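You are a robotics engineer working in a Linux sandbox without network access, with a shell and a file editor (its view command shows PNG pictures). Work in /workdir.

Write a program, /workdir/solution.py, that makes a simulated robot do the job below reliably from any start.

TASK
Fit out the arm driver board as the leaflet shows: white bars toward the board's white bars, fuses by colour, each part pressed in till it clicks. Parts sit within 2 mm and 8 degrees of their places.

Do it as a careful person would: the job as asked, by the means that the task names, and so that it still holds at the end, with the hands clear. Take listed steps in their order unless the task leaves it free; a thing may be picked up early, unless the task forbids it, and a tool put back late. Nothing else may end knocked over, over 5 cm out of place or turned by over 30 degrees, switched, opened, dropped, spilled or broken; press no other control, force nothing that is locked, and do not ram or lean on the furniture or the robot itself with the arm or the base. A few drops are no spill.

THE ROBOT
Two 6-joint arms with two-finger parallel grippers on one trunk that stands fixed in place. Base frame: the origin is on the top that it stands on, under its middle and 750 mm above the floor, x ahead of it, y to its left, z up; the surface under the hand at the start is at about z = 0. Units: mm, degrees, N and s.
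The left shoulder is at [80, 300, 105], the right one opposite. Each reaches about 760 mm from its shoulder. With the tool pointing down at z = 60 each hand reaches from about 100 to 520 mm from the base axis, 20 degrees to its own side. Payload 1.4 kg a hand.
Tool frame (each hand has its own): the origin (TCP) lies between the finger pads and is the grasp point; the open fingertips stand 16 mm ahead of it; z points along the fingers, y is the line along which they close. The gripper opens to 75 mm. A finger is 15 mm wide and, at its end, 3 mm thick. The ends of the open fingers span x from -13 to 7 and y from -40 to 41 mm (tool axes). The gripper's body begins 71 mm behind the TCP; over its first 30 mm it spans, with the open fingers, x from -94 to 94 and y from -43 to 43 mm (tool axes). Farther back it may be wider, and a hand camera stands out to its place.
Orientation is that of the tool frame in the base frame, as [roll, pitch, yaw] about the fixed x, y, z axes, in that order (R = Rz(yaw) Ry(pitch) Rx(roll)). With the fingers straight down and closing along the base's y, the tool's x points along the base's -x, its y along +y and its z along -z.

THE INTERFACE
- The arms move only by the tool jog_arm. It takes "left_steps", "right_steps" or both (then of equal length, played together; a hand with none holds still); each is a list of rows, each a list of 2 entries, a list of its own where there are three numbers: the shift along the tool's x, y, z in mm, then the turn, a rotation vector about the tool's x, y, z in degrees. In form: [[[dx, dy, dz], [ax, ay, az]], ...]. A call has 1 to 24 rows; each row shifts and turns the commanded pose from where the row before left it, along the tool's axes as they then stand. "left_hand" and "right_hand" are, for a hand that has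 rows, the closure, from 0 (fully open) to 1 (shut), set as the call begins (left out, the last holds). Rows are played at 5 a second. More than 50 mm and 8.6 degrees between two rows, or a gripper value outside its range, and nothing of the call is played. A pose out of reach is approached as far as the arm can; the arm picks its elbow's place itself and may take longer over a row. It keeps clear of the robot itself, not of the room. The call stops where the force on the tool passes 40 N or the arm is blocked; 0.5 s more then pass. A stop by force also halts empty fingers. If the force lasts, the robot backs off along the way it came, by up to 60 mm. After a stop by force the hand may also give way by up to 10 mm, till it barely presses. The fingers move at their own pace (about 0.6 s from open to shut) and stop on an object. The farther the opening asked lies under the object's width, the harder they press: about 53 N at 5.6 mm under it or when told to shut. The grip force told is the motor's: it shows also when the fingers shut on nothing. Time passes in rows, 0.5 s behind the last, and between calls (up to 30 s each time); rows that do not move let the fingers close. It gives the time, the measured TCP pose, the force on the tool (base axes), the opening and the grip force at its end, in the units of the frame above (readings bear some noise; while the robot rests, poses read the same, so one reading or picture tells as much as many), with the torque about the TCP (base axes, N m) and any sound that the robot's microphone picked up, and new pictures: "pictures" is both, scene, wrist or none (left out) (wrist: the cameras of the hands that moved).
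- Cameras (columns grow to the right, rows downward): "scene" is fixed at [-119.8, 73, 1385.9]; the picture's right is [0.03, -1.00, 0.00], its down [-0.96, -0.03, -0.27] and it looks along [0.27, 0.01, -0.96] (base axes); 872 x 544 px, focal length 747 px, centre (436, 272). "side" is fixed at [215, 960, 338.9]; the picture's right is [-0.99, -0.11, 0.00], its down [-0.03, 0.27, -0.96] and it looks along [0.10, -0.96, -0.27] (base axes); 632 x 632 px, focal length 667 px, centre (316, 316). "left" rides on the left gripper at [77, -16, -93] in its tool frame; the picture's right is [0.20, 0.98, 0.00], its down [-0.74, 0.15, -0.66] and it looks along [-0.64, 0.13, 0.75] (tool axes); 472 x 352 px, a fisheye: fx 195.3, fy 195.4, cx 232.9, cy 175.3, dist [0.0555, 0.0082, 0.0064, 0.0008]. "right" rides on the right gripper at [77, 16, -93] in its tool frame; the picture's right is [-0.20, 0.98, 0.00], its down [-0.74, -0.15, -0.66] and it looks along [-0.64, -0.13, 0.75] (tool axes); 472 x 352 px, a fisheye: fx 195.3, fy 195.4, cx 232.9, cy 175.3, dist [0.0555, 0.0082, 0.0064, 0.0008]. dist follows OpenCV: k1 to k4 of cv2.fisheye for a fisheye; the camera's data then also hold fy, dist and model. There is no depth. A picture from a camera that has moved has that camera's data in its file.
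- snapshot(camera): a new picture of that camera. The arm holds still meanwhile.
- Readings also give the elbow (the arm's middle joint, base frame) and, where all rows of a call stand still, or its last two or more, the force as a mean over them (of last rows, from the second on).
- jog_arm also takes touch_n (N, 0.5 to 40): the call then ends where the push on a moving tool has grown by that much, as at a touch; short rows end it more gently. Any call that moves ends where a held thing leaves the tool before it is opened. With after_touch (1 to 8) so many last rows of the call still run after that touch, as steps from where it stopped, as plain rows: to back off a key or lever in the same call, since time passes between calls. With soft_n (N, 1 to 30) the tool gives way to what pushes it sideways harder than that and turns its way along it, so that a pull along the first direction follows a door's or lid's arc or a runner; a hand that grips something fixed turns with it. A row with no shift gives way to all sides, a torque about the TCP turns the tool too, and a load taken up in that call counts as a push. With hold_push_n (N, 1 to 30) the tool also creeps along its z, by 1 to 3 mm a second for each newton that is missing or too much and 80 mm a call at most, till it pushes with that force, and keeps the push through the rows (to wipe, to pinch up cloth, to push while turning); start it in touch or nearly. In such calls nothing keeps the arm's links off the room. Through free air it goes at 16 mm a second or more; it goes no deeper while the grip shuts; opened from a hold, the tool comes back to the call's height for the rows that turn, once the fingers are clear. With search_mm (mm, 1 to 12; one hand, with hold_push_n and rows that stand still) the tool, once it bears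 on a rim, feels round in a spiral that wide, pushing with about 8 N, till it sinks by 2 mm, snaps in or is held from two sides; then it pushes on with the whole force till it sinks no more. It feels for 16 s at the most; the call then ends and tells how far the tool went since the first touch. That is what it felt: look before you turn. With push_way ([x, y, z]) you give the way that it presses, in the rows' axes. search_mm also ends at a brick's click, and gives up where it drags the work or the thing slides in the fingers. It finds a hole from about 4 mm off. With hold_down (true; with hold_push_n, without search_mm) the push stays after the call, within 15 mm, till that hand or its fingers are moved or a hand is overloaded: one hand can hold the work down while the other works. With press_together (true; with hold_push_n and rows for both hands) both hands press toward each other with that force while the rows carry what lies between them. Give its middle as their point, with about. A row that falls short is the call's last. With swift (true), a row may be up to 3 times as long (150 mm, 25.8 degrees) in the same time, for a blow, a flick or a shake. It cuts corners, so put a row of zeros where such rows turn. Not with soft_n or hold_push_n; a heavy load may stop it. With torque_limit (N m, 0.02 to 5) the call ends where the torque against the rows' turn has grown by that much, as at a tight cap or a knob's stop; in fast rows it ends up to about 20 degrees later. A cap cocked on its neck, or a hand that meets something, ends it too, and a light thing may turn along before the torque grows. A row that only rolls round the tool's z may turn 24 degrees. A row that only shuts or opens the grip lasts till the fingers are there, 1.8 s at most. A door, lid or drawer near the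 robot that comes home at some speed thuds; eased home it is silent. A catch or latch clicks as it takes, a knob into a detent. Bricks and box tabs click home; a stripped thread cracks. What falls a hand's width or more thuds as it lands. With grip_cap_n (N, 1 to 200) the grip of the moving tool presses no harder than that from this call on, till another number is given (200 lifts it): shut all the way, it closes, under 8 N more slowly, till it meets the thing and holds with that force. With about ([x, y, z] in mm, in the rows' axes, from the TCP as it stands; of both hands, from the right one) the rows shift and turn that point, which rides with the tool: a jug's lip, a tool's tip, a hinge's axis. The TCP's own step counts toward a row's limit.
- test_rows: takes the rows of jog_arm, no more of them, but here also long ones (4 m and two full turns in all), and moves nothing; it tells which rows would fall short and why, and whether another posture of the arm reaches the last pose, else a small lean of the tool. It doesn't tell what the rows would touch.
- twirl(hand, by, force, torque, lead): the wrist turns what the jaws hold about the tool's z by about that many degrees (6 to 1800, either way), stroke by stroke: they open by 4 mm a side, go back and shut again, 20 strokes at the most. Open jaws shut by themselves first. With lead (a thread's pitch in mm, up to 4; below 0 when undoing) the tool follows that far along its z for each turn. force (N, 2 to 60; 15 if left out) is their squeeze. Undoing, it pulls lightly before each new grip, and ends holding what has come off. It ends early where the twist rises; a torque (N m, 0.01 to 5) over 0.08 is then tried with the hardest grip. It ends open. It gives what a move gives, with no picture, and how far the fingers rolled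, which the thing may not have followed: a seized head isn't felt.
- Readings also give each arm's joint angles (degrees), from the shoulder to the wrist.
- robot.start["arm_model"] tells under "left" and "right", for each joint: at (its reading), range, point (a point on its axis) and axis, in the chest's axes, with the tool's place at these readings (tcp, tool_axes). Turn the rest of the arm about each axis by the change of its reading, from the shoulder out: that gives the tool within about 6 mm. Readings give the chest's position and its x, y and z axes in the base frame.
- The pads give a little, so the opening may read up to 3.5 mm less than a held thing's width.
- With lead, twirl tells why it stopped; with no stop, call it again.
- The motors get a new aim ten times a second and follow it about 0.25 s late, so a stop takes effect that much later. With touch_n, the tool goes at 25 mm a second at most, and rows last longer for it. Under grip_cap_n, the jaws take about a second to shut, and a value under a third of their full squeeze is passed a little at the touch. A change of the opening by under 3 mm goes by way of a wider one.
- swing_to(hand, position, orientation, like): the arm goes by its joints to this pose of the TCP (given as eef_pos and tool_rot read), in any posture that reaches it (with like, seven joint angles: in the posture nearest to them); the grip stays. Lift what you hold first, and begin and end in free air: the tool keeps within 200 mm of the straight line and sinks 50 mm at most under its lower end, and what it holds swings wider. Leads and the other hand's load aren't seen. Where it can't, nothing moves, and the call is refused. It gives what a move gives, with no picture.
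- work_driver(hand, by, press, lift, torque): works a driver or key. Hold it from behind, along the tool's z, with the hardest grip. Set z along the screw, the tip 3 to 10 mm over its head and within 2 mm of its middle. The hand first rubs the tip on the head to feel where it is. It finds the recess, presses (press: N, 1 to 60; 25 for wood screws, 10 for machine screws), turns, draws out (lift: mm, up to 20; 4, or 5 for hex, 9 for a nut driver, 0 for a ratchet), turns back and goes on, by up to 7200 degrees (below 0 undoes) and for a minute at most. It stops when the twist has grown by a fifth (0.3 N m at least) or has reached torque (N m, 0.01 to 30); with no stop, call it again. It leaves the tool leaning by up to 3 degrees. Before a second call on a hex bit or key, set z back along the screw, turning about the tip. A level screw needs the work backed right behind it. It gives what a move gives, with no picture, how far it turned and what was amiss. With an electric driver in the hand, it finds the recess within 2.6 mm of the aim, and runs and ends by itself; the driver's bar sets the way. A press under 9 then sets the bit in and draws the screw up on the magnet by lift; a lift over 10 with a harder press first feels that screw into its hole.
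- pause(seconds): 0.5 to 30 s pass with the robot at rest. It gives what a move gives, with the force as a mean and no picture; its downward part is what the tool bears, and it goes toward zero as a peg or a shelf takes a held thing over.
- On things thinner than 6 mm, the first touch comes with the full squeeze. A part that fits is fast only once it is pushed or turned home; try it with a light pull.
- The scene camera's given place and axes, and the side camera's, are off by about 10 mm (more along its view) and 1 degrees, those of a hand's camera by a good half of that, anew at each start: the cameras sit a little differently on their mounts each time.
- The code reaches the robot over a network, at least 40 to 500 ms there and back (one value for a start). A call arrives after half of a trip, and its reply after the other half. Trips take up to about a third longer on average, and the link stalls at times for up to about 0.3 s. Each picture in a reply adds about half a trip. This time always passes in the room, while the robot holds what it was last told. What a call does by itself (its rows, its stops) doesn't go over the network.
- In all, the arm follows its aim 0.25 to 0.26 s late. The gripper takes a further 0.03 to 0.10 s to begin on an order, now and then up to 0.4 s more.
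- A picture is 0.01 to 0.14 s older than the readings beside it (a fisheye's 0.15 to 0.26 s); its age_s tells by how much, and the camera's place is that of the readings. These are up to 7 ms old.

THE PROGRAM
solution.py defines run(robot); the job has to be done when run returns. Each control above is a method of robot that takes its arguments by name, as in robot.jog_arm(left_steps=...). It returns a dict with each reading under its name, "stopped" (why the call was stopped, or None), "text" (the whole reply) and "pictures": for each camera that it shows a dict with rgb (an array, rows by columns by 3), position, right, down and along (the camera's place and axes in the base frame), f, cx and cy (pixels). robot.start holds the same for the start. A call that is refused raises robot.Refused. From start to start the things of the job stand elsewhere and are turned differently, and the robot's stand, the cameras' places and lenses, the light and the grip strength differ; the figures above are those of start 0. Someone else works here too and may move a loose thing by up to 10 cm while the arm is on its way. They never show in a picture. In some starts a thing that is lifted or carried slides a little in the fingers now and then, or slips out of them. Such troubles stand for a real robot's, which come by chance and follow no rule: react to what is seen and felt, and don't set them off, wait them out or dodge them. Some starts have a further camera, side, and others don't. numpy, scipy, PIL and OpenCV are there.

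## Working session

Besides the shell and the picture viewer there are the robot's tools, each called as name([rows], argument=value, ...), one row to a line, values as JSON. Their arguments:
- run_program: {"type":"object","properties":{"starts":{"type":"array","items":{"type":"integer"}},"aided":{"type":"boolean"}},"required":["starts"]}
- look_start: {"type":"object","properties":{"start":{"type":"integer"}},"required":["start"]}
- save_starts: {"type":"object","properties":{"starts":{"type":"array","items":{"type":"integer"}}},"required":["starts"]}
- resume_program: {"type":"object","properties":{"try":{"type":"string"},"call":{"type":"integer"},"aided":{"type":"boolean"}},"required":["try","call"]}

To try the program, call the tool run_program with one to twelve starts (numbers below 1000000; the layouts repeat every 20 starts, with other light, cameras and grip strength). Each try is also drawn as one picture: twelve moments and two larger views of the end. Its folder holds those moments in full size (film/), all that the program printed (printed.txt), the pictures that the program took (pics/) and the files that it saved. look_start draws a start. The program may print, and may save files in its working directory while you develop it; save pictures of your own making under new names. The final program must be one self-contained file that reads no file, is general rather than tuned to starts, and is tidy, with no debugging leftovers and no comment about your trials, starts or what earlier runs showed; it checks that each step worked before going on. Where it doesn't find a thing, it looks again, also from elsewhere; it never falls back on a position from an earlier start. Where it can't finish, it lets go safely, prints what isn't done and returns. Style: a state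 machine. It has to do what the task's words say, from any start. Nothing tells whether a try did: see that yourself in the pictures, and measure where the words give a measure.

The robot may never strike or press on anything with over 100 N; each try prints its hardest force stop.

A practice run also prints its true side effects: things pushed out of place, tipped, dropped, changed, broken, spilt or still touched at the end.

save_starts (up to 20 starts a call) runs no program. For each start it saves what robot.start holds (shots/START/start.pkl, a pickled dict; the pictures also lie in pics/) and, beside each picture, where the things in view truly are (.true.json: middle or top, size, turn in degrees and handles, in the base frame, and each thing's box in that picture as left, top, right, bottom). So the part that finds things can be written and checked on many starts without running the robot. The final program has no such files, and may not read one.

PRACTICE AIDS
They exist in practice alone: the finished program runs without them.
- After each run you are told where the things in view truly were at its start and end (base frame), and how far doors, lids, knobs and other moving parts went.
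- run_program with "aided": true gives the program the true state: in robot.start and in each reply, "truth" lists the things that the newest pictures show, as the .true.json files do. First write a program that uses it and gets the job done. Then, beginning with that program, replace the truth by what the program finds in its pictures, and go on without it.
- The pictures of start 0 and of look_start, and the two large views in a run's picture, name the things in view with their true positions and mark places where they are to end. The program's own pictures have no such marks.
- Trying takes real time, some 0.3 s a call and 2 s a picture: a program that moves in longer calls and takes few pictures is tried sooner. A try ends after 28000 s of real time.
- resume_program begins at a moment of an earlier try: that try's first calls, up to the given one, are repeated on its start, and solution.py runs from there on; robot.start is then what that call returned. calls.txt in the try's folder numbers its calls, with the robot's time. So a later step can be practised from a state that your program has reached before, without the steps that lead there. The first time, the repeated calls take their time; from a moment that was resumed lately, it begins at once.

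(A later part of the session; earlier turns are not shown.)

```bash
cd /workdir; cat src/h_world.py src/g_parts.py
```

```text
# ---------------------------------------------------------------------- world

@dataclass(eq=False)
class Part:
    """A loose part.  Until it has been seen from near, only its place counts, not its turn."""
    kind: Kind
    T: np.ndarray
    score: float
    exact: bool = False
    misses: int = 0  # how often the fingers have failed to get it where it lies

    @property
    def middle(self):
        return self.kind.middle(self.T)


@dataclass(eq=False)
class Seat:
    """A part's place on the board."""
    kind: Kind
    T: np.ndarray
    taken: bool = False
    clicked: bool = False


class World:
    """What is known of the things on the table."""

    POLE = [disc("", 0, 0, 52, 0, 60)[1], disc("", 0, 0, 36, 0, 300)[1]]
    TRAY_EDGE = Model(TRAY_RIM + [TRAY_CARD])
    CELL = 3.0

    def __init__(self, calibration):
        self.calibration, self.kinds = calibration, leaflet_order()
        self.seats = [Seat(kind, T) for kind in self.kinds for T in kind.seats]
        self.trays = (Landmark("modules tray", modules_tray_solids(), ("pink",), 10, 0.85),
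                      Landmark("fuse tray", fuse_tray_solids(), ("pink",), 11, 0.85))
        self.leaflet, self.parts, self.dropped = None, [], set()
        self.model_board()

    def fitted_board(self, without=None):
        """The solids of the board with the parts in it."""
        solids = board_solids()
        for seat in self.seats:
            if seat.taken and seat is not without:
                solids += [(":".join([ink, seat.kind.name, *rest]), corners)
                           for material, corners in moved(seat.T, seat.kind.solids)
                           for ink, *rest in [material.split(":")] if corners[:, 2].max() > 26]
        return solids

    def model_board(self):
        self.board = Landmark("board", self.fitted_board(), ("pcb", "socket", "red", "yellow", "purple", "orange"), 19)

    def mark(self, seat, taken):
        seat.taken = taken
        self.model_board()

    def wanted(self, kind):
        """How many more loose parts of a kind there must be than are known."""
        return sum(seat.kind is kind and not seat.taken for seat in self.seats) - sum(part.kind is kind for part in self.parts)

    def place(self, landmark):
        return self.calibration.place(landmark.name)

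    def refresh(self, views):
        """Gives views their cameras' poses by the newest calibration."""
        for view in views:
            T = self.calibration.camera(view.side, view.q, view.way)
            view.T, view.fingers = T, (view.fingers[0], T @ inv(view.T) @ view.fingers[1])

    def complete(self):
        return all(self.place(landmark) is not None for landmark in (self.board, *self.trays))

    def learn(self, landmark, view, found):
        """Takes a landmark's fit to a view into the calibration.  Returns its pose as the view then shows it."""
        seen, before = inv(view.T) @ found.T, self.place(landmark)
        self.calibration.add(view, landmark.name, found)
        self.calibration.solve()
        self.refresh([view])
        if before is not None and landmark in self.trays:
            self.carry(before, self.place(landmark))
        return view.T @ seen

    def register(self, view):
        """Looks for the board and the trays in a view and learns from them.  Trays that overlap are mistaken."""
        for landmark in (self.board, *self.trays):
            if found := landmark.find(view.hide(*view.fingers, 4 if view.sure else 12), self.place(landmark)):
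                self.learn(landmark, view, found)
        if self.complete() and gap_between(*map(self.place, self.trays))[0] < 200:
            self.calibration.forget([tray.name for tray in self.trays])

    def guess(self, landmark, views):
        """The likeliest pose of a landmark that no view has shown well enough, clear of the known ones; or None."""
        known = [T for T in map(self.place, (self.board, *self.trays)) if T is not None]
        found = [landmark.search(view.hide(*view.fingers, 8), *landmark.TABLE) for view in views]
        found = [(score, T) for score, T in found if all(gap_between(T, other)[0] > 170 for other in known)]
        return max(found, key=lambda each: each[0], default=(0, None))[1]

    def carry(self, before, after):
        """The parts in a tray go along with it."""
        for part in self.parts:
            if (abs(apply(inv(before), [part.middle])[0, :2]) < TRAY_BOTTOM[1][-1, :2]).all():
                part.T = after @ inv(before) @ part.T

    def fixtures(self):
        """The board and the trays, as models with their poses."""
        pairs = [(landmark.model, self.place(landmark)) for landmark in (self.board, *self.trays)]
        pairs += [(self.TRAY_EDGE, self.place(tray)) for tray in self.trays]
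        return [(model, T) for model, T in pairs if T is not None]

    def scenery(self, without=None):
        return self.fixtures() + [(part.kind.model, part.T) for part in self.parts if part.exact and part is not without]

    def sides(self):
        """The table is known between these y; beyond the trays and the parts lie other things."""
        edges = [apply(self.place(tray), TRAY_BOTTOM[1])[:, 1] for tray in self.trays if self.place(tray) is not None]
        if len(edges) < 2:
            return 0, 0
        edges = np.hstack(edges + [part.middle[1] + (-30, 30) for part in self.parts if part.exact])
        return edges.min() - 15, edges.max() + 15

    def terrain(self, without=None):
        low, high = self.sides()
        obstacles = [*self.POLE, box("", (720, 800), (-950, 950), (0, 300))[1],
                     box("", (10, 800), (high, 950), (0, 88))[1], box("", (10, 800), (-950, low), (0, 42 if low else 88))[1]]
        leaflet = self.leaflet if self.leaflet is not None else flat_pose(455, 0, -90 * DEG) @ np.diag([4, 1, 1, 1])
        obstacles += [apply(leaflet, corners) for corners in LEAFLET_SLICES]
        obstacles += [apply(T, corners) for model, T in self.scenery(without) for corners in model.solids]
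        obstacles += [disc("", *part.middle[:2], part.kind.radius + 3, 0, 38)[1]
                      for part in self.parts if not part.exact and part is not without]
        floors = [(self.place(tray), TRAY_BOTTOM) for tray in self.trays] + [(self.place(self.board), PCB)]
        return Terrain([apply(T, corners) for T, (_, corners) in floors if T is not None], obstacles)

    def colour_maps(self, views, cells, terrain):
        """For each kind: how much of its colour the views show over each cell of the table."""
        inks = sorted({ink for kind in self.kinds for ink in kind.colours})
        maps, weights, fixtures = np.zeros((len(self.kinds),) + cells.shape[:2], np.float32), 0.15, self.fixtures()
        for view in views:
            weight = view_weight(view, cells + (0, 0, 10), terrain)
            if weight.any():
                patch = Patch(view, cells[weight > 0][::7], 30)
                marks = np.zeros(view.image.shape[:2] + (len(inks),), np.float32)
                marks[patch.low[1]:, patch.low[0]:][:patch.height, :patch.width] = evidence(
                    patch.image, inks, patch.backdrops(fixtures))
                for total, kind in zip(maps, self.kinds):
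                    image = np.maximum(marks[..., [inks.index(ink) for ink in kind.colours]].max(-1), 0)
                    total += weight * view.sample(cells + (0, 0, 0.6 * kind.height), image)[0]
                weights = weights + weight
        return (maps / weights).astype(np.float32)

    def spot_parts(self, views, x, y):
        """Finds anew the parts that lie within a rectangle of the table; on the board, only those that were dropped."""
        self.parts = [part for part in self.parts if not (x[0] < part.middle[0] < x[1] and y[0] < part.middle[1] < y[1])]
        terrain, cells, found = self.terrain(), grid(np.add(x, (-30, 30)), np.add(y, (-30, 30)), self.CELL), []
        cells[..., 2] = terrain.floor[terrain.cells(cells)]
        low, high = self.sides()
        beyond = (cells[..., 1] < low) | (cells[..., 1] > high)
        ground = (terrain.layers[terrain.cells(cells)][..., 0] < 10) | beyond
        for side in SIDES:
            ground &= (abs(cells - ARM_FOOT[side])[..., :2] > (52, 108)).any(-1)
        for kind, colour in list(zip(self.kinds, self.colour_maps(views, cells, terrain)))[::-1]:
            free = ground | (cells[..., 2] > 10) & (kind in self.dropped)
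            for part in self.parts + [part for part in found if part.score > 100]:
                free &= np.linalg.norm((cells - part.middle)[..., :2], axis=-1) > part.kind.radius + 3
            size = 0.35 * kind.radius / self.CELL
            blobs = (smooth(colour * free, size) - 1.5 * smooth(colour * free, 3 * size)) * free * (1 - 0.7 * beyond)
            peaks = np.flatnonzero((blobs == cv2.dilate(blobs, np.ones((17, 17)))) & (blobs > 0.02))
            count = max(self.wanted(kind), 0) + 2 * len(kind.colours) + (kind in self.dropped)
            if any(seat.kind is kind and not seat.taken for seat in self.seats):
                found += [self.check_spot(kind, views, cells.reshape(-1, 3)[peak], blobs.ravel()[peak], terrain)
                          for peak in peaks[np.argsort(-blobs.ravel()[peaks])][:count]]
        self.found = found #DEV
        for part in sorted(found, key=lambda part: -part.score):
            weakest = min((other.score for other in self.parts if other.kind is part.kind), default=0)
            if part.score > (4 if self.wanted(part.kind) > 0 else 0.4 * weakest + 15) and not self.near(part.middle, 20):
                self.parts.append(part)

    def identify(self, kind, views, point, reach, terrain, without=None):
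        """Fits of a part around a point, the best first; none if that is a fitted one.  On the board it may lie high."""
        spot, rises = np.r_[point[:2], terrain.floor[terrain.cells(point)]], (0, 8, 16)
        fits = sorted((found for rise in rises[:3 if spot[2] > 10 else 1]
                       for found in kind.identify(views, spot + (0, 0, rise), reach, self.scenery(without))),
                      key=lambda found: -found.merit)
        fitted = [seat.kind.middle(self.place(self.board) @ seat.T) for seat in self.seats if seat.taken]
        return [] if any(np.linalg.norm(middle - kind.middle(fits[0].T)) < 11 for middle in fitted) else fits

    def check_spot(self, kind, views, spot, strength, terrain):
        """A part at a spot that has its colour, scored by how well its model suits the best views."""
        weights = np.array([view_weight(view, spot + [[(0, 0, 12)]], terrain).item() for view in views])
        best = [views[i] for i in np.argsort(-weights)[:3] if weights[i] > 0.25 * weights.max()]
        for found in best and self.identify(kind, best, spot, 12, terrain):
            return Part(kind, found.T, np.sqrt(strength) * max(found.support - 0.25, 0) * found.merit)
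        return Part(kind, shift(*spot), 0)

    def measure(self, part, views, terrain):
        """Finds a part's pose from near views.  Returns it with any others that suit nearly as well, or nothing."""
        kind = part.kind
        views = [view for view in views if view.share_seen(apply(part.T, kind.corners)) > 0.7]
        fits = views and self.identify(kind, views, part.middle, 16, terrain, part)
        if not fits:
            return []
        best = fits[0]
        colour = kind.looks.colour_share(views, best.T, self.fixtures())
        rivals = [found.T for found in fits if (best.merit - found.merit) * len(views) < 280 and kind.differ(found.T, best.T)]
        dprint("   measure %s %s sup %.2f merit %.0f col %.2f tilt %.0f rivals %d" % (kind.name, kind.middle(best.T), best.support, best.merit, colour, np.arccos(best.T[2, 2]) / DEG, len(rivals))) #DEV
        if best.support < 0.42 or best.merit < 380 or colour + best.support < 0.62:
            return []
        rise = terrain.height(apply(best.T, kind.corners)).min()
        sight = np.mean([kind.middle(best.T) - view.T[:3, 3] for view in views], 0)
        part.T, part.exact = shift(*sight * (-rise / sight[2] if rise < 4 else 0)) @ best.T, True
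        return [part.T] + rivals

    def pinned(self, view, bare, board):
        """The view in a list, with its camera set right by the board as `bare` shows it; empty if it does not."""
        found = self.board.match(bare, board, 0.05)
        self.dev("pinned", found, board) #DEV
        if not found or gap_between(found.T, board)[0] > 15:
            return []
        view.T = board @ inv(found.T) @ view.T
        return [view]

    def shows_fitted(self, views, board, seat):
        """Whether views show a seat's socket to be filled, with its part right down and the right way round."""
        kind, T, socket, rest = seat.kind, board @ seat.T, [], []
        views = [view for view in views if view.share_seen(apply(T, kind.corners)) > 0.4]
        if not views:
            return False
        for solid in moved(inv(seat.T), self.fitted_board(seat)):
            (socket if np.ptp(solid[1]) < 60 and np.linalg.norm(solid[1].mean(0)[:2]) < 12 else rest).append(solid)
        filled, empty = (fit(views, Model(solids), T, spread(0.6, 1), ((1, 5),), [(Model(rest), T)], 2, 0.3)
                         for solids in (socket + kind.solids, socket))
        right, reverse = (fit(views, kind.model, T @ turn, spread((0.6, 0.6, 3), 1), ((2, 3), (1, 6)),
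                              [(Model(rest + socket), T)], 2, 0.3) for turn in (np.eye(4), flat_pose(0, 0, np.pi)))
        self.dev("seated", right, T) #DEV
        dprint("      reverse merit %.0f filled %.0f" % (reverse.merit, filled.merit - empty.merit)) #DEV
        reversed_ = kind.keyed and reverse.merit > right.merit + 100
        return filled.merit > empty.merit + 50 and (inv(T) @ right.T)[2, 3] < 3.3 and not reversed_

    def near(self, point, reach):
        return [part for part in self.parts if np.linalg.norm((part.middle - point)[:2]) < reach]


def view_weight(view, points, terrain):
    """How sharply and how steeply a view shows a grid of points; zero where they are hidden."""
    rays = view.T[:3, 3] - points
    distance = np.linalg.norm(rays, axis=-1)
    shown = view.sample(points)[1] & terrain.in_sight(points, view.T[:3, 3])
    return shown * (view.focal[0] * rays[..., 2] / distance ** 2) ** 2


# ---------------------------------------------------------------------- parts

@dataclass
class Faces:
    """Two opposite faces of a part that the fingers can close on, along one of its axes."""
    axis: int
    width: float
    middle: tuple
    depths: tuple            # how far the fingertips may reach past the middle, the best first
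    cost: float = 0.0
    leans: tuple = (0, 180)  # of the fingers, from coming straight down against `up`
    deepest: float = np.inf  # no point of the fingers gets farther than this under the middle
    up: tuple = (0, 0, 1)


@dataclass(eq=False)
class Grasp:
    """The tool's pose in a part's frame."""
    T: np.ndarray
    width: float
    cost: float = 0.0
    slack: int = 0           # 1 once the part is held so, when less is asked of its margins


def grasps_on(faces):
    points, up = finger_points(faces.width), np.array(faces.up, float)
    for lean, turn, (rank, depth) in itertools.product(range(-165, 181, 15), (1, -1), enumerate(faces.depths)):
        closing = turn * np.eye(3)[faces.axis]
        R = np.c_[np.cross(up, closing), closing, -up] @ rot(1, lean * DEG)
        T = pose(R, faces.middle) @ shift(0.3 * depth, 0, depth - TIP)
        lift = max(((faces.middle - apply(T, points)) @ up).max() - faces.deepest, 0)
        if faces.leans[0] <= abs(lean) <= faces.leans[1] and lift < 3:
            yield Grasp(pose(p=lift * up) @ T, faces.width, faces.cost + 0.3 * rank + 0.1 * lift)


class Kind:
    """A kind of part: how it looks, how it can be held and where it goes on the board."""

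    ANY_TURN = turns(sphere(60), 20)

    def __init__(self, step, name, solids, colours, faces, seats, socket_top, ups=((0, 0, 1),)):
        self.step, self.name, self.solids, self.colours, self.model = step, name, solids, colours, Model(solids)
        self.looks = Looks(solids, sorted({material.split(":")[0] for material, _ in solids}))
        self.centre, self.corners, self.radius = self.looks.centre, self.looks.corners, self.looks.radius
        self.grasps = [grasp for pair in faces for grasp in grasps_on(pair)]
        self.seats, self.usual = [shift(*seat) for seat in seats], turns(ups[:1], 36)
        self.travel = socket_top - seats[0][2]
        self.keyed = any(material == "white" for material, _ in solids)
        self.ups, self.height = ups, np.ptp(self.corners @ ups[0])
        core = max(self.model.solids, key=lambda corners: np.prod(np.ptp(corners, axis=0)))
        self.core = core.mean(0)
        twins = [np.eye(3)] + [rot(axis, np.pi) for axis in range(3 if self.keyed else 2)]
        if abs(np.subtract(*np.ptp(core, axis=0)[::2])) < 3:
            twins += [rot(1, np.pi / 2) @ R for R in twins]
        self.twins = shift(*self.core) @ pose(np.array(twins)) @ shift(*-self.core)

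    def middle(self, T):
        return apply(T, [self.centre])[..., 0, :]

    def differ(self, A, B):
        """Whether the part is turned quite differently in two poses."""
        same = [B] if self.keyed else [B, B @ flat_pose(0, 0, np.pi)]
        return gap_between(A, np.array(same))[1].min() > 30 * DEG

    def identify(self, views, spot, reach, scenery):
        """Fits of a part that lies within reach of a spot."""
        def fitted(T):
            return fit(views, self.model, T, spread(3, 10), ((2, 3), (1, 6)), scenery, stiffness=2, wobble=0.6)

        marked = [self.looks.marks(view, spot + (0, 0, 12), reach + 2, scenery) for view in views]
        fits = [fitted(T) for R, count in ((self.usual, 3), (self.ANY_TURN, 4))
                for T in self.looks.search(marked, self.looks.lying(R, spot), reach)[:count]]
        return fits + [fitted(T) for T in max(fits, key=lambda found: found.merit).T @ self.twins[1:]]

    def mistake(self, views, T, scenery, closing=None):
        """If the views show plainly that the part at T lies another way round, the turn that leads to that.

        Fingers that are shut on the part along `closing`, in its own axes, rule out some turns.
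        """
        twins = [twin for twin in self.twins if closing is None or abs(closing @ twin[:3, :3] @ closing) > 0.7]
        fits = [fit(views, self.model, T @ twin, spread(2, 3), ((2, 2), (1, 5)), scenery, 2, 0.3) for twin in twins]
        best = max(fits, key=lambda found: found.merit)
        dprint("      twins", np.round([found.merit for found in fits])) #DEV
        return inv(T) @ best.T if (best.merit - fits[0].merit) * len(views) > 270 and best.support > 0.35 else None


def fuse_kind(colour, x):
    faces, ups = [Faces(1, 4.5, (0, 0, 14.5), (4, 2), leans=(0, 45))], ((0, 1, 0), (0, -1, 0))
    for up in ups:
        faces += [Faces(0, 18.4, (0, 0, z), (1.5,), cost, (0, 45), 1.5, up) for z, cost in ((9, 0.2), (7.5, 0.2), (13, 0.4))]
        faces.append(Faces(2, 18.8, (0, 0, 9.4), (1.5,), 1.0, (0, 45), 1.5, up))
    return Kind(4, colour + " fuse", fuse_solids(colour), (colour,), faces, [(x, -47.6, 19.3)], 24.9, ups)


def leaflet_order():
    """The kinds of part, in the order of the leaflet's steps."""
    dark = ("glass", "navy", "slate")
    display = [Faces(0, 33.8, (0, 0, 12.7), (4, 2.5)), Faces(1, 32.8, (0, 0, 12.7), (4, 2.5)),
               Faces(1, 26, (0, 0, 8), (2,), 0.3, (135, 180))]
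    processor = [*(Faces(1, 23.5, (x, 0, 12.7), (4, 2.5), abs(x) / 20) for x in (0, -14, 14)),
                 Faces(0, 55, (0, 0, 12.7), (4, 2.5), 1.0)]
    driver = [Faces(0, 16.8, (0, 3.8, 22), (5, 3), 0, (0, 105), 7), Faces(1, 16, (0, 3.8, 22), (5, 3), 0.2, (0, 105), 7),
              Faces(0, 25.9, (0, 0, 12.7), (4, 2.5), 0.2), Faces(1, 33, (0, 0, 12.7), (4, 2.5), 0.2)]
    relay = [Faces(axis, width, (0, 0, z), (6, 3), 0.2 * (1 - axis) + 0.1 * (z != 25))
             for axis, width in enumerate((22.5, 15.5)) for z in (14, 25, 29)]
    plug = [Faces(axis, width, (0, 0, z), (5, 2.5), 0.2 * (1 - axis) + 0.1 * (z != 18))
            for axis, width in enumerate((21.5, 13.5)) for z in (11, 18)]
    return [Kind(2, "display", display_solids(), dark, display, [(3, -5.6, 17.4)], 23),
            Kind(2, "processor", processor_solids(), dark, processor, [(-56, -5.6, 17.4)], 23),
            Kind(3, "driver", driver_solids(), ("purple",), driver, [(x, 41.24, 17.8) for x in DRIVER_X], 23),
            *map(fuse_kind, ("red", "blue", "yellow"), FUSE_X),
            Kind(5, "plug", plug_solids(), ("green",), plug, [(x, -47.6, 16.8) for x in PLUG_X], 24.9),
            Kind(6, "relay", relay_solids(), ("orange",), relay, [(x, -5.6, 17.2) for x in RELAY_X], 25.4)]
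```

```bash
cd /workdir; cat src/d_arm.py
```

```text
# --------------------------------------------------------------- calibration

@dataclass
class Sight:
    """A landmark's pose in a hand camera, with the weight of each direction."""
    side: str
    q: np.ndarray
    way: np.ndarray
    name: str
    place: int
    seen: np.ndarray
    whiten: np.ndarray


class Calibration:
    """Where the hand cameras truly are, learnt from the sight of things that lie flat on the table.

    An arm's errors are its foot's pose, joint offsets, the camera's mount, play and sag under load.
    """

    SIGMA = np.r_[spread((12, 12, 8), (1.2, 1.2, 2)), DEG * np.array([1, 1.5, 2, 3, 2, 3]), spread(6, 0.6),
                  np.full(6, 0.06 * DEG), DEG * np.array([0.01, 0.06, 0.06, 0.3, 0.3, 0.01])]
    WOBBLE, ROAM, SURPRISE = spread(0.55, 0.18), np.array([300, 300, 1.0]), 55

    def __init__(self, mounts):
        self.mounts = mounts
        self.errors = {side: np.zeros(30) for side in SIDES}
        self.places, self.sights = np.zeros((0, 3)), []

    @staticmethod
    def joint_errors(errors, way, load):
        play = DEG * np.array([0.12, 0.03, 0, 0.11, 0.14, 0.24]) + errors[..., 18:24]
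        sag = DEG * np.array([0, 0.05, 0.05, 0.2, 0, 0]) + errors[..., 24:30]
        lean = DEG * np.array([0, 0, 0, 0.14, 0.14, 0])
        return errors[..., 6:12] - play * way + sag * load + lean * np.tanh(load / 0.1)

    @staticmethod
    def foot(side, errors):
        return pose(p=ARM_FOOT[side]) @ exp6(errors[..., :6]) @ inv(pose(p=ARM_FOOT[side]))

    def camera(self, side, q, way=0.0, errors=None):
        """True pose of a camera at joint readings q, reached by moving each joint the given way."""
        errors = self.errors[side] if errors is None else errors
        flange = forward(side, q + self.joint_errors(errors, way, gravity_load(q)))
        return self.foot(side, errors) @ flange @ self.mounts[side] @ exp6(errors[..., 12:18])

    def readings(self, side, camera, way=0.0):
        """The inverse of camera(), with the margin to the end of the joints' range."""
        errors = self.errors[side]
        flange = inv(self.foot(side, errors)) @ camera @ inv(self.mounts[side] @ exp6(errors[12:18]))
        true, margin = inverse(side, flange)
        q = true - self.joint_errors(errors, way, gravity_load(true))
        return q, np.minimum(margin, inverse(side, forward(side, q))[1])

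    def place(self, name):
        """Where a landmark was last seen."""
        sights = [sight for sight in self.sights if sight.name == name]
        return flat_pose(*self.places[sights[-1].place]) if sights else None

    def add(self, view, name, match):
        """Notes that a view shows a landmark as matched."""
        covariance = 4 * np.linalg.inv(match.information + np.diag(spread(50, 20) ** -2)) + np.diag(self.WOBBLE ** 2)
        places = [sight.place for sight in self.sights if sight.name == name]
        if not places:
            places, self.places = [len(self.places)], np.vstack([self.places, (*match.T[:2, 3], yaw_of(match.T))])
        self.sights.append(Sight(view.side, view.q, view.way, name, places[-1], inv(view.T) @ match.T,
                                 np.linalg.cholesky(np.linalg.inv(covariance)).T))

    def forget(self, names):
        self.sights = [sight for sight in self.sights if sight.name not in names]

    def linearise(self):
        """Misfits of all sights and their slopes by all unknowns, both in standard deviations."""
        rest, slopes = np.zeros((len(self.sights), 6)), np.zeros((len(self.sights), 6, 60 + self.places.size))
        nudges = np.vstack([np.zeros(33), np.diag(np.r_[self.SIGMA, self.ROAM]) * 1e-3])[:, None]
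        for k, side in enumerate(SIDES):
            rows = [i for i, sight in enumerate(self.sights) if sight.side == side]
            if rows:
                _, q, way, _, place, seen, whiten = map(np.array, zip(*(vars(self.sights[i]).values() for i in rows)))
                cameras = self.camera(side, q, way, self.errors[side] + nudges[..., :30])
                places = flat_pose(*np.moveaxis(self.places[place] + nudges[..., 30:], -1, 0))
                misfits = np.einsum("nij,knj->nik", whiten, log6(inv(places) @ cameras @ seen))
                for i, index, misfit in zip(rows, place, misfits):
                    columns = np.r_[30 * k + np.arange(30), 60 + 3 * index + np.arange(3)]
                    rest[i], slopes[i][:, columns] = misfit[:, 0], (misfit[:, 1:] - misfit[:, :1]) * 1e3
        return rest, slopes

    def adjust(self):
        """Least squares.  Returns the misfits that are left, their slopes, and the covariance of the unknowns."""
        for _ in range(6):
            rest, slopes = self.linearise()
            flat = slopes.reshape(rest.size, -1)
            covariance = np.linalg.inv(flat.T @ flat + np.eye(flat.shape[1]))
            prior = np.r_[self.errors["left"] / self.SIGMA, self.errors["right"] / self.SIGMA, np.zeros(self.places.size)]
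            move = -covariance @ (flat.T @ rest.ravel() + prior)
            for k, side in enumerate(SIDES):
                self.errors[side] = self.errors[side] + move[30 * k:30 * k + 30] * self.SIGMA
            self.places = self.places + move[60:].reshape(-1, 3) * self.ROAM
            if abs(slopes @ move).max() < 1:
                break
        return rest + slopes @ move, slopes, covariance

    def solve(self):
        """Adjusts errors and places to the sights.

        Where it explains much, a landmark is taken to have been moved between two sights, or a sight to be wrong.
        """
        while self.sights:
            rest, slopes, covariance = self.adjust()
            wrong = [r @ np.linalg.solve(1.001 * np.eye(6) - J @ covariance @ J.T, r) for r, J in zip(rest, slopes)]
            moved = np.zeros(len(self.sights))
            for index in range(len(self.places)):
                own, pull, cross = np.s_[60 + 3 * index:63 + 3 * index], np.zeros(3), np.zeros((3, len(covariance)))
                for i in [i for i, sight in enumerate(self.sights) if sight.place == index][:0:-1]:
                    pull, cross = pull + slopes[i][:, own].T @ rest[i], cross + slopes[i][:, own].T @ slopes[i]
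                    moved[i] = pull @ np.linalg.solve(cross[:, own] + np.eye(3) - cross @ covariance @ cross.T, pull)
            if max(moved.max(), max(wrong)) < self.SURPRISE:
                return
            if moved.max() > 0.85 * max(wrong):
                index = self.sights[moved.argmax()].place
                self.places = np.vstack([self.places, self.places[index]])
                for sight in self.sights[moved.argmax():]:
                    if sight.place == index:
                        sight.place = len(self.places) - 1
            else:
                del self.sights[np.argmax(wrong)]


class Lag:
    """How far each joint comes to rest short of its command, by load and direction; a Kalman filter."""

    NOISE = DEG * np.array([0.11, 0.16, 0.25, 0.2, 0.12, 0.14])

    def __init__(self):
        self.state = DEG * np.array([(0, 0, 0.35, 0, 0, 0), (0, 0, 0.1, 0.13, 0, 0), (-0.45, 0, 0.3, 0.12, 0, 0),
                                     (0.2, 0, 0.35, 0.4, 0, 0), (0, 0, 0.5, 0.6, 0, 0), (0, 0, 0.65, 0, 0, 0)])
        self.covariance = np.tile(np.diag((DEG * np.array([0.3, 0.08, 0.2, 0.06, 0.1, 0.1])) ** 2), (6, 1, 1))

    @staticmethod
    def features(q, way):
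        load = gravity_load(q)
        return np.stack([np.ones_like(load), load, way, way * abs(load), way > 0, way < 0], -1)

    def expect(self, q, way):
        return (self.features(q, way) * self.state).sum(-1)

    def idle(self, q):
        """The lag at which a joint is farthest from slipping either way."""
        return (self.expect(q, np.ones(6)) + self.expect(q, -np.ones(6))) / 2

    def learn(self, q, way, lag, slid, travel):
        """Takes in the lag of the joints that were sliding at the end of a free move."""
        keep = np.exp(-travel / (25 * DEG))
        fade = np.diag([1, 1, 1, 1, keep, keep])
        self.state = self.state @ fade
        self.covariance = fade @ self.covariance @ fade + (np.eye(6) - fade ** 2) * (0.12 * DEG) ** 2
        features = self.features(q, way)
        for j in np.flatnonzero(slid):
            spreads = self.covariance[j] @ features[j]
            gain = spreads / (features[j] @ spreads + self.NOISE[j] ** 2)
            self.state[j] += gain * np.clip(lag[j] - features[j] @ self.state[j], -DEG, DEG)
            self.covariance[j] -= np.outer(gain, spreads)


# -------------------------------------------------------------------- motion

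class Stopped(Exception):
    """A move ended early, on a force or a block."""


def ramp(start, end, degrees):
    """Joint angles that lead from start to end in steps of about so many degrees, twelve at the most."""
    return np.linspace(start, end, 2 + min(int(abs(end - start).max() / (degrees * DEG)), 11))[1:]


def read_pose(reply, side):
    R = Rotation.from_euler("xyz", reply[side + "_tool_rot"], degrees=True).as_matrix()
    return pose(R, reply[side + "_eef_pos"])


def given_mount(reply, side):
    picture = reply["pictures"][side]
    R = Rotation.from_matrix(np.array([picture["right"], picture["down"], picture["along"]]).T).as_matrix()
    return inv(read_pose(reply, side)) @ pose(R, picture["position"])


class Ear:
    """Tells whether a part has clicked home and not popped out again."""

    def __init__(self):
        self.clicked = False

    def listen(self, reply):
        heard = str(reply.get("heard", ""))
        if "snap" in heard or "pop" in heard:
            self.clicked = heard.rfind("snap") > heard.rfind("pop")


class Arm:
    """One arm with its hand.  All poses in and out are true ones, by the calibration."""

    OPEN = 75.0
    STIFFNESS = np.array([80, 80, 80, 10, 10, 10])  # of the joints, in N m for each radian

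    def __init__(self, robot, side, calibration, ear):
        self.robot, self.side, self.calibration, self.ear = robot, side, calibration, ear
        self.mount, self.measured = calibration.mounts[side], False
        self.lag, self.way, self.push = Lag(), np.zeros(6), np.zeros(6)
        self.note(robot.start)
        self.command, self.load, self.adrift = self.q, np.zeros((0, 3)), True
        self.note_lens()

    def note_lens(self):
        """Marks which pixels show the table, well clear of the open fingers and of the picture's edge."""
        view = self.view()
        self.lens = view.hide(*view.fingers, 8)
        self.lens.valid = cv2.erode(self.lens.valid, np.ones((25, 25)), borderType=cv2.BORDER_CONSTANT, borderValue=0)

    def note(self, reply):
        self.reply, self.gap = reply, reply[self.side + "_finger_gap"]
        self.q = inverse(self.side, read_pose(reply, self.side))[0]
        self.ear.listen(reply)

    @property
    def T(self):
        return self.tool(self.q, self.way)

    def tool(self, q, way=0.0):
        return self.calibration.camera(self.side, q, way) @ inv(self.mount)

    def joints(self, T, way=0.0):
        return self.calibration.readings(self.side, T @ self.mount, way)

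    def resync(self):
        """Gives the arm an absolute command, as the last one is unknown at the start and after a stop.

        Where the robot finds no way to do that, the arm stays adrift till the next time.
        """
        command = self.q + self.lag.idle(self.q)
        T = forward(self.side, command)
        try:
            self.note(self.robot.swing_to(hand=self.side, position=T[:3, 3].tolist(),
                                          orientation=Rotation.from_matrix(T[:3, :3]).as_euler("xyz", True).tolist()))
        except self.robot.Refused:
            return
        self.command, self.push, self.adrift = command, np.zeros(6), bool(self.reply["stopped"])

    def send(self, commands, gap=None, pictures="none", **options):
        """Plays commanded joint angles as rows of jog_arm."""
        waypoints = [self.command]
        for command in np.clip(commands, JOINT_RANGE[:, 0] + 0.4 * DEG, JOINT_RANGE[:, 1] - 0.4 * DEG):
            waypoints += list(self.arc(waypoints[-1], command, 48, 8.3))
        poses = forward(self.side, np.array(waypoints))
        rows = [[step[:3].tolist(), (step[3:] / DEG).tolist()] for step in log6(inv(poses[:-1]) @ poses[1:])]
        if gap is not None:
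            options[self.side + "_hand"] = float(np.clip(1 - gap / self.OPEN, 0, 1))
        for first in range(0, len(rows), 24):
            self.note(self.robot.jog_arm(**{self.side + "_steps": rows[first:first + 24]}, **options,
                                         pictures=pictures if first + 24 >= len(rows) else "none"))
            if self.reply["stopped"] or "out of reach" in self.reply["text"]:
                self.command, self.push, self.adrift = self.q, np.zeros(6), True
                raise Stopped(self.reply["stopped"] or "out of reach")
        self.command = waypoints[-1]

    def follow(self, path, free=True, still=1, lead=0.0, **options):
        """Moves through joint readings, leading each joint by its lag.  Returns a View if one is asked for."""
        start, turned, pushes = self.q, self.q.copy(), []
        for q in path:
            moving = abs(q - turned) > np.where(np.sign(q - turned) == self.push, 0, 0.06 * DEG)
            self.push = np.where(moving, np.sign(q - turned), self.push)
            turned = np.where(moving, q, turned)
            pushes.append(self.push)
        commands = list(path + lead + self.lag.expect(np.array(path), np.array(pushes)))
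        self.send(commands + commands[-1:] * still, **options)
        trail = np.vstack([start, path[:-1]]) if len(path) > 1 else start[None]
        slid = ((self.q - trail) * self.push).max(0) > 0.25 * DEG
        self.way = np.where(slid, self.push, np.clip(self.way + (self.q - start) / (0.15 * DEG), -1, 1))
        if free and not self.adrift:
            self.lag.learn(self.q, self.push, self.command - self.q, slid, abs(self.q - start).max())
        return self.view() if "pictures" in options else None

    def arc(self, start, end, mm=42, degrees=7):
        """Joint angles on the straight way from start to end, no more than a row apart."""
        count = 1
        while True:
            path = np.linspace(start, end, count + 1)
            poses = forward(self.side, path)
            distance, angle = gap_between(poses[:-1], poses[1:])
            excess = max(distance.max() / mm, angle.max() / (degrees * DEG))
            if excess <= 1:
                return path[1:]
            count = int(count * excess) + 1

    def slide(self, T, step=15.0, **options):
        """Moves the tool along a straight line."""
        start = self.T
        distance, angle = gap_between(start, T)
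        count = int(max(distance / step, angle / (6 * DEG))) + 1
        poses = blend(start, T, np.arange(1, count + 1) / count)
        way = np.sign(self.joints(T)[0] - self.joints(start)[0])
        return self.follow(self.joints(poses, way)[0], **options)

    def miss(self, T, point):
        """The turns of shoulder and wrist that would bring a point of the tool to its place and yaw at T."""
        now, joints = self.T, np.eye(6)[[1, 3, 4, 5]]

        def offset(other):
            step = apply(other, [point])[..., 0, :] - apply(now, [point])[0]
            return np.concatenate([step, log6(other @ inv(now))[..., 5:]], -1)

        return np.linalg.solve(offset(self.tool(self.q + 1e-3 * joints, self.way)).T * 1e3, offset(T)) @ joints

    def trim(self, T, point, mm):
        """Sets the wrist so that the shoulder alone will bring the point to its place.

        The joints stick and slip by chance, so each backs off and comes again till it rests near enough.
        """
        for attempt in range(8):
            turns = self.miss(T, point)
            off = abs(turns) > (np.inf, np.inf, np.inf, mm / 240, mm / 170, 0.8 * DEG) * np.array(1 + 0.15 * attempt)
            dprint("      trim", (turns * (0, 0, 0, 240, 170, 57))[3:]) #DEV
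            if not off.any():
                break
            goal, way = self.q + turns, np.where(turns < 0, -1, 1) * off
            back = np.minimum(goal * way - 0.6 * DEG, self.q * way) * way + self.lag.expect(goal, -way)
            commands = [back, back] + [goal + self.lag.expect(goal, way)] * 2
            self.send([np.where(off, command, self.command) for command in commands])
            self.way, self.push = np.where(off, way, self.way), np.where(off, way, self.push)
            self.lag.learn(self.q, way, self.command - self.q, off, 0)

    def give(self, q, point, force):
        """How far each joint gives way when a point of the tool presses with a force."""
        places = apply(self.tool(q + 1e-3 * np.vstack([np.zeros(6), np.eye(6)]), self.way), [point])[:, 0]
        return (places[1:] - places[0]) @ force / self.STIFFNESS

    def lower(self, angle, point=(0, 0, TIP), force=np.zeros(3), **options):
        """Turns the shoulder alone, which takes the tool along a line that is known exactly, and then presses.

        The other joints idle meanwhile.  For the force they are led by their give, so that the point does not skid.
        """
        q, self.push = self.q + SHOULDER * angle, SHOULDER * (1 if np.any(force) else np.sign(angle))
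        rest = self.q + self.lag.idle(self.q)
        goal = q + np.where(self.push, self.lag.expect(q, self.push), self.lag.idle(q))
        commands = [*ramp(self.command, rest, 1.5), *ramp(rest, goal, 1), goal]
        if np.any(force):
            loaded = goal + self.give(q, point, force)
            commands += [*ramp(goal, loaded, 0.7), *[loaded] * (1 + int(np.linalg.norm(force) / 6))]
        self.send(commands, **options)
        self.way = np.where(self.push, self.push, self.way)
        return self.view() if "pictures" in options else None

    def press_on(self, point, force):
        """Adds to the force with which the tool presses."""
        loaded = self.command + self.give(self.q, point, force)
        self.send([*ramp(self.command, loaded, 0.7), *[loaded] * 5])

    def ease_grip(self, squeezes):
        """Holds with less and less force till there is a click, and then firmly again."""
        try:
            for newtons in squeezes:
                if not self.ear.clicked:
                    self.stay(4, grip_cap_n=newtons)
        finally:
            self.stay(1, grip_cap_n=200)

    def lever(self, T):
        """How far the fingertips at T are from the shoulder's axis."""
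        x, y, z = (apply(T, [(0, 0, TIP)])[..., 0, :] - ARM_FOOT[self.side]).T
        return np.hypot(np.hypot(x, y) - 20, z - 105)

    def over(self, T, rise):
        """The joint readings from which the shoulder alone has some mm left to bring the tool to T."""
        return self.joints(T)[0] - np.multiply.outer(rise / self.lever(T), SHOULDER)

    def halt_over(self, T, rise, **options):
        return self.slide(self.tool(self.over(T, rise)), 12, **options)

    def settle(self, T, point, mm, newtons=0.0):
        """From a halt over T, brings a point of the tool to within some mm of its place, and there presses down."""
        self.trim(T, point, mm)
        for _ in range(3):
            self.lower(self.miss(T, point)[1], point, np.array([0, 0, -newtons]))
            if abs(self.miss(T, point)[1]) * self.lever(T) < 1.2 or newtons:
                break

    def stay(self, rows=1, **options):
        self.send([self.command] * rows, **options)
        return self.view() if "pictures" in options else None

    def view(self):
        """The picture of the last reply, with the gripper's body masked out."""
        view = View(self.reply["pictures"][self.side], self.calibration.camera(self.side, self.q, self.way))
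        view.side, view.q, view.way, view.gap = self.side, self.q, self.way, self.gap
        view.fingers, view.sure = (Model(finger_solids(self.gap)), self.T), self.measured
        return view.hide(palm_model(self.gap), self.T, 3)

    def find_fingers(self, views):
        """Measures the camera's mount from the open fingers, which alone stay sharp in the mean of many views."""
        mean = View(dict(self.reply["pictures"][self.side], rgb=255 * np.mean([v.image for v in views], 0)), self.mount)
        fingers = Model(finger_solids(views[0].gap))
        mean.valid[int(mean.pixels(np.array([(6.0, y, -40.0) for y in (-55, 55)]))[:, 1].min()):] = 0
        patch = Patch(mean, fingers.points, 40, 2)
        light = patch.image.sum(-1)
        dark = np.clip(0.55 - light / np.percentile(light[patch.valid > 0.9], 60), -0.3, 0.3) * patch.valid

        def overlap(T):
            near, label = patch.near.copy(), patch.label.copy()
            patch.cast(fingers, T, near, label, 1)
            return dark.ravel()[patch.cell[label > 0]].sum()

        best = np.eye(4)
        for step in (8, 5, 3, 2, 1):
            best = max((best @ shift(*way) for way in itertools.product((-step, 0, step), repeat=3)), key=overlap)
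        self.mount = inv(fit([mean], fingers, best, spread(4, 0.1), ((2, 5), (1, 10))).T) @ self.mount
        self.measured = True
```

```bash
cd /workdir; cat runs/037_start86/printed.txt | head -40; ls runs/037_start86; head -5 runs/037_start86/calls.txt; grep -n -i "snap\|pop" runs/037_start86/calls.txt | head -40; cat tmp/sheet2.py
```

```text
driver: it did not click
driver: the fingers did not get to their place
driver: the fingers did not get to their place
driver: the fingers did not get to their place
red fuse: locate: out of reach
red fuse: it has slid in the fingers
red fuse: the fingers did not get to their place
red fuse: the fingers did not get to their place
red fuse: it did not click
blue fuse: hover: out of reach
blue fuse: it has slid in the fingers
blue fuse: the fingers stopped at 0.0 mm, not at 4.5 mm
blue fuse: the fingers did not get to their place
blue fuse: the fingers did not get to their place
blue fuse: the fingers did not get to their place
blue fuse: it cannot go on as it is held
plug: the board or the part has shifted
All parts are fitted.
calls.txt
film
film.png
pics
printed.txt
solution.py
1 2.0 s swing_to
2 4.5 s jog_arm
3 5.4 s swing_to
4 7.5 s jog_arm
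5 11.1 s jog_arm
import sys,glob,cv2,numpy as np
run=sys.argv[1]; ims=[]
for n in sys.argv[2].split(','):
    f=[f for f in glob.glob('/workdir/runs/%s/pics/%03d_*.png'%(run,int(n)))][0]
    im=cv2.imread(f)[20:250,106:366]; im=cv2.resize((255*(im/255)**.75).astype(np.uint8),None,fx=1.5,fy=1.5,interpolation=cv2.INTER_CUBIC); cv2.putText(im,f.split('/')[-1][:-4],(2,14),0,.5,(0,255,255),1); ims.append(im)
k=4
while len(ims)%k: ims.append(0*ims[0])
cv2.imwrite('/workdir/tmp/s.png',np.vstack([np.hstack(ims[i:i+k]) for i in range(0,len(ims),k)]))
```

```bash
cd /workdir; cat runs/037_start81/printed.txt | uniq -c | head -70; ls runs/037_start81/film; ls runs/037_start81/pics | tail -5
```

```text
      4 driver: it did not click
      1 red fuse: it is not where it was
      1 red fuse: the fingers did not get to their place
      1 blue fuse: it seems to have moved
      1 blue fuse: it is not where it was
      1 blue fuse: pick: out of reach
      3 blue fuse: hover: out of reach
      2 blue fuse: pick: out of reach
      1 yellow fuse: it cannot be taken where it lies
      1 yellow fuse: drag: no way to get at it
      1 yellow fuse: it cannot be taken where it lies
      1 yellow fuse: drag: no way to get at it
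      1 yellow fuse: it cannot be taken where it lies
      1 yellow fuse: drag: no way to get at it
      4 blue fuse: pick: out of reach
      1 blue fuse: it cannot be taken where it lies
      1 blue fuse: pick: out of reach
      1 blue fuse: the fingers did not get to their place
      1 plug: it did not click
      1 relay: it did not click
      4 relay: the fingers did not get to their place
      1 relay: it cannot be taken where it lies
      3 relay: the fingers did not get to their place
      2 relay: it is not where it was
      7 relay: it cannot be taken where it lies
      1 relay: it seems to have moved
     16 relay: it cannot be taken where it lies
      1 relay: it is not in its seat
      1 Not fitted: relay, relay
00_0s.png
01_89s.png
02_183s.png
03_380s.png
04_742s.png
05_1140s.png
06_1408s.png
07_1925s.png
08_2630s.png
09_3411s.png
10_3785s.png
11_4229s.png
996_left.png
998_left.json
998_left.png
999_left.json
999_left.png
```

```bash
cd /workdir; python3 tmp/sheet2.py 037_start86 110,113,115,116,118,119,122,124,125,129,132,133; cp tmp/s.png tmp/s1.png; python3 tmp/sheet2.py 037_start86 149,150,153,154,156,159,160,233,234,236,237,240; cp tmp/s.png tmp/s2.png;  python3 tmp/sheet2.py 037_start86 243,244,271,273,277,278,281,284,285,654,655; cp tmp/s.png tmp/s3.png
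```

```text
(no output)
```

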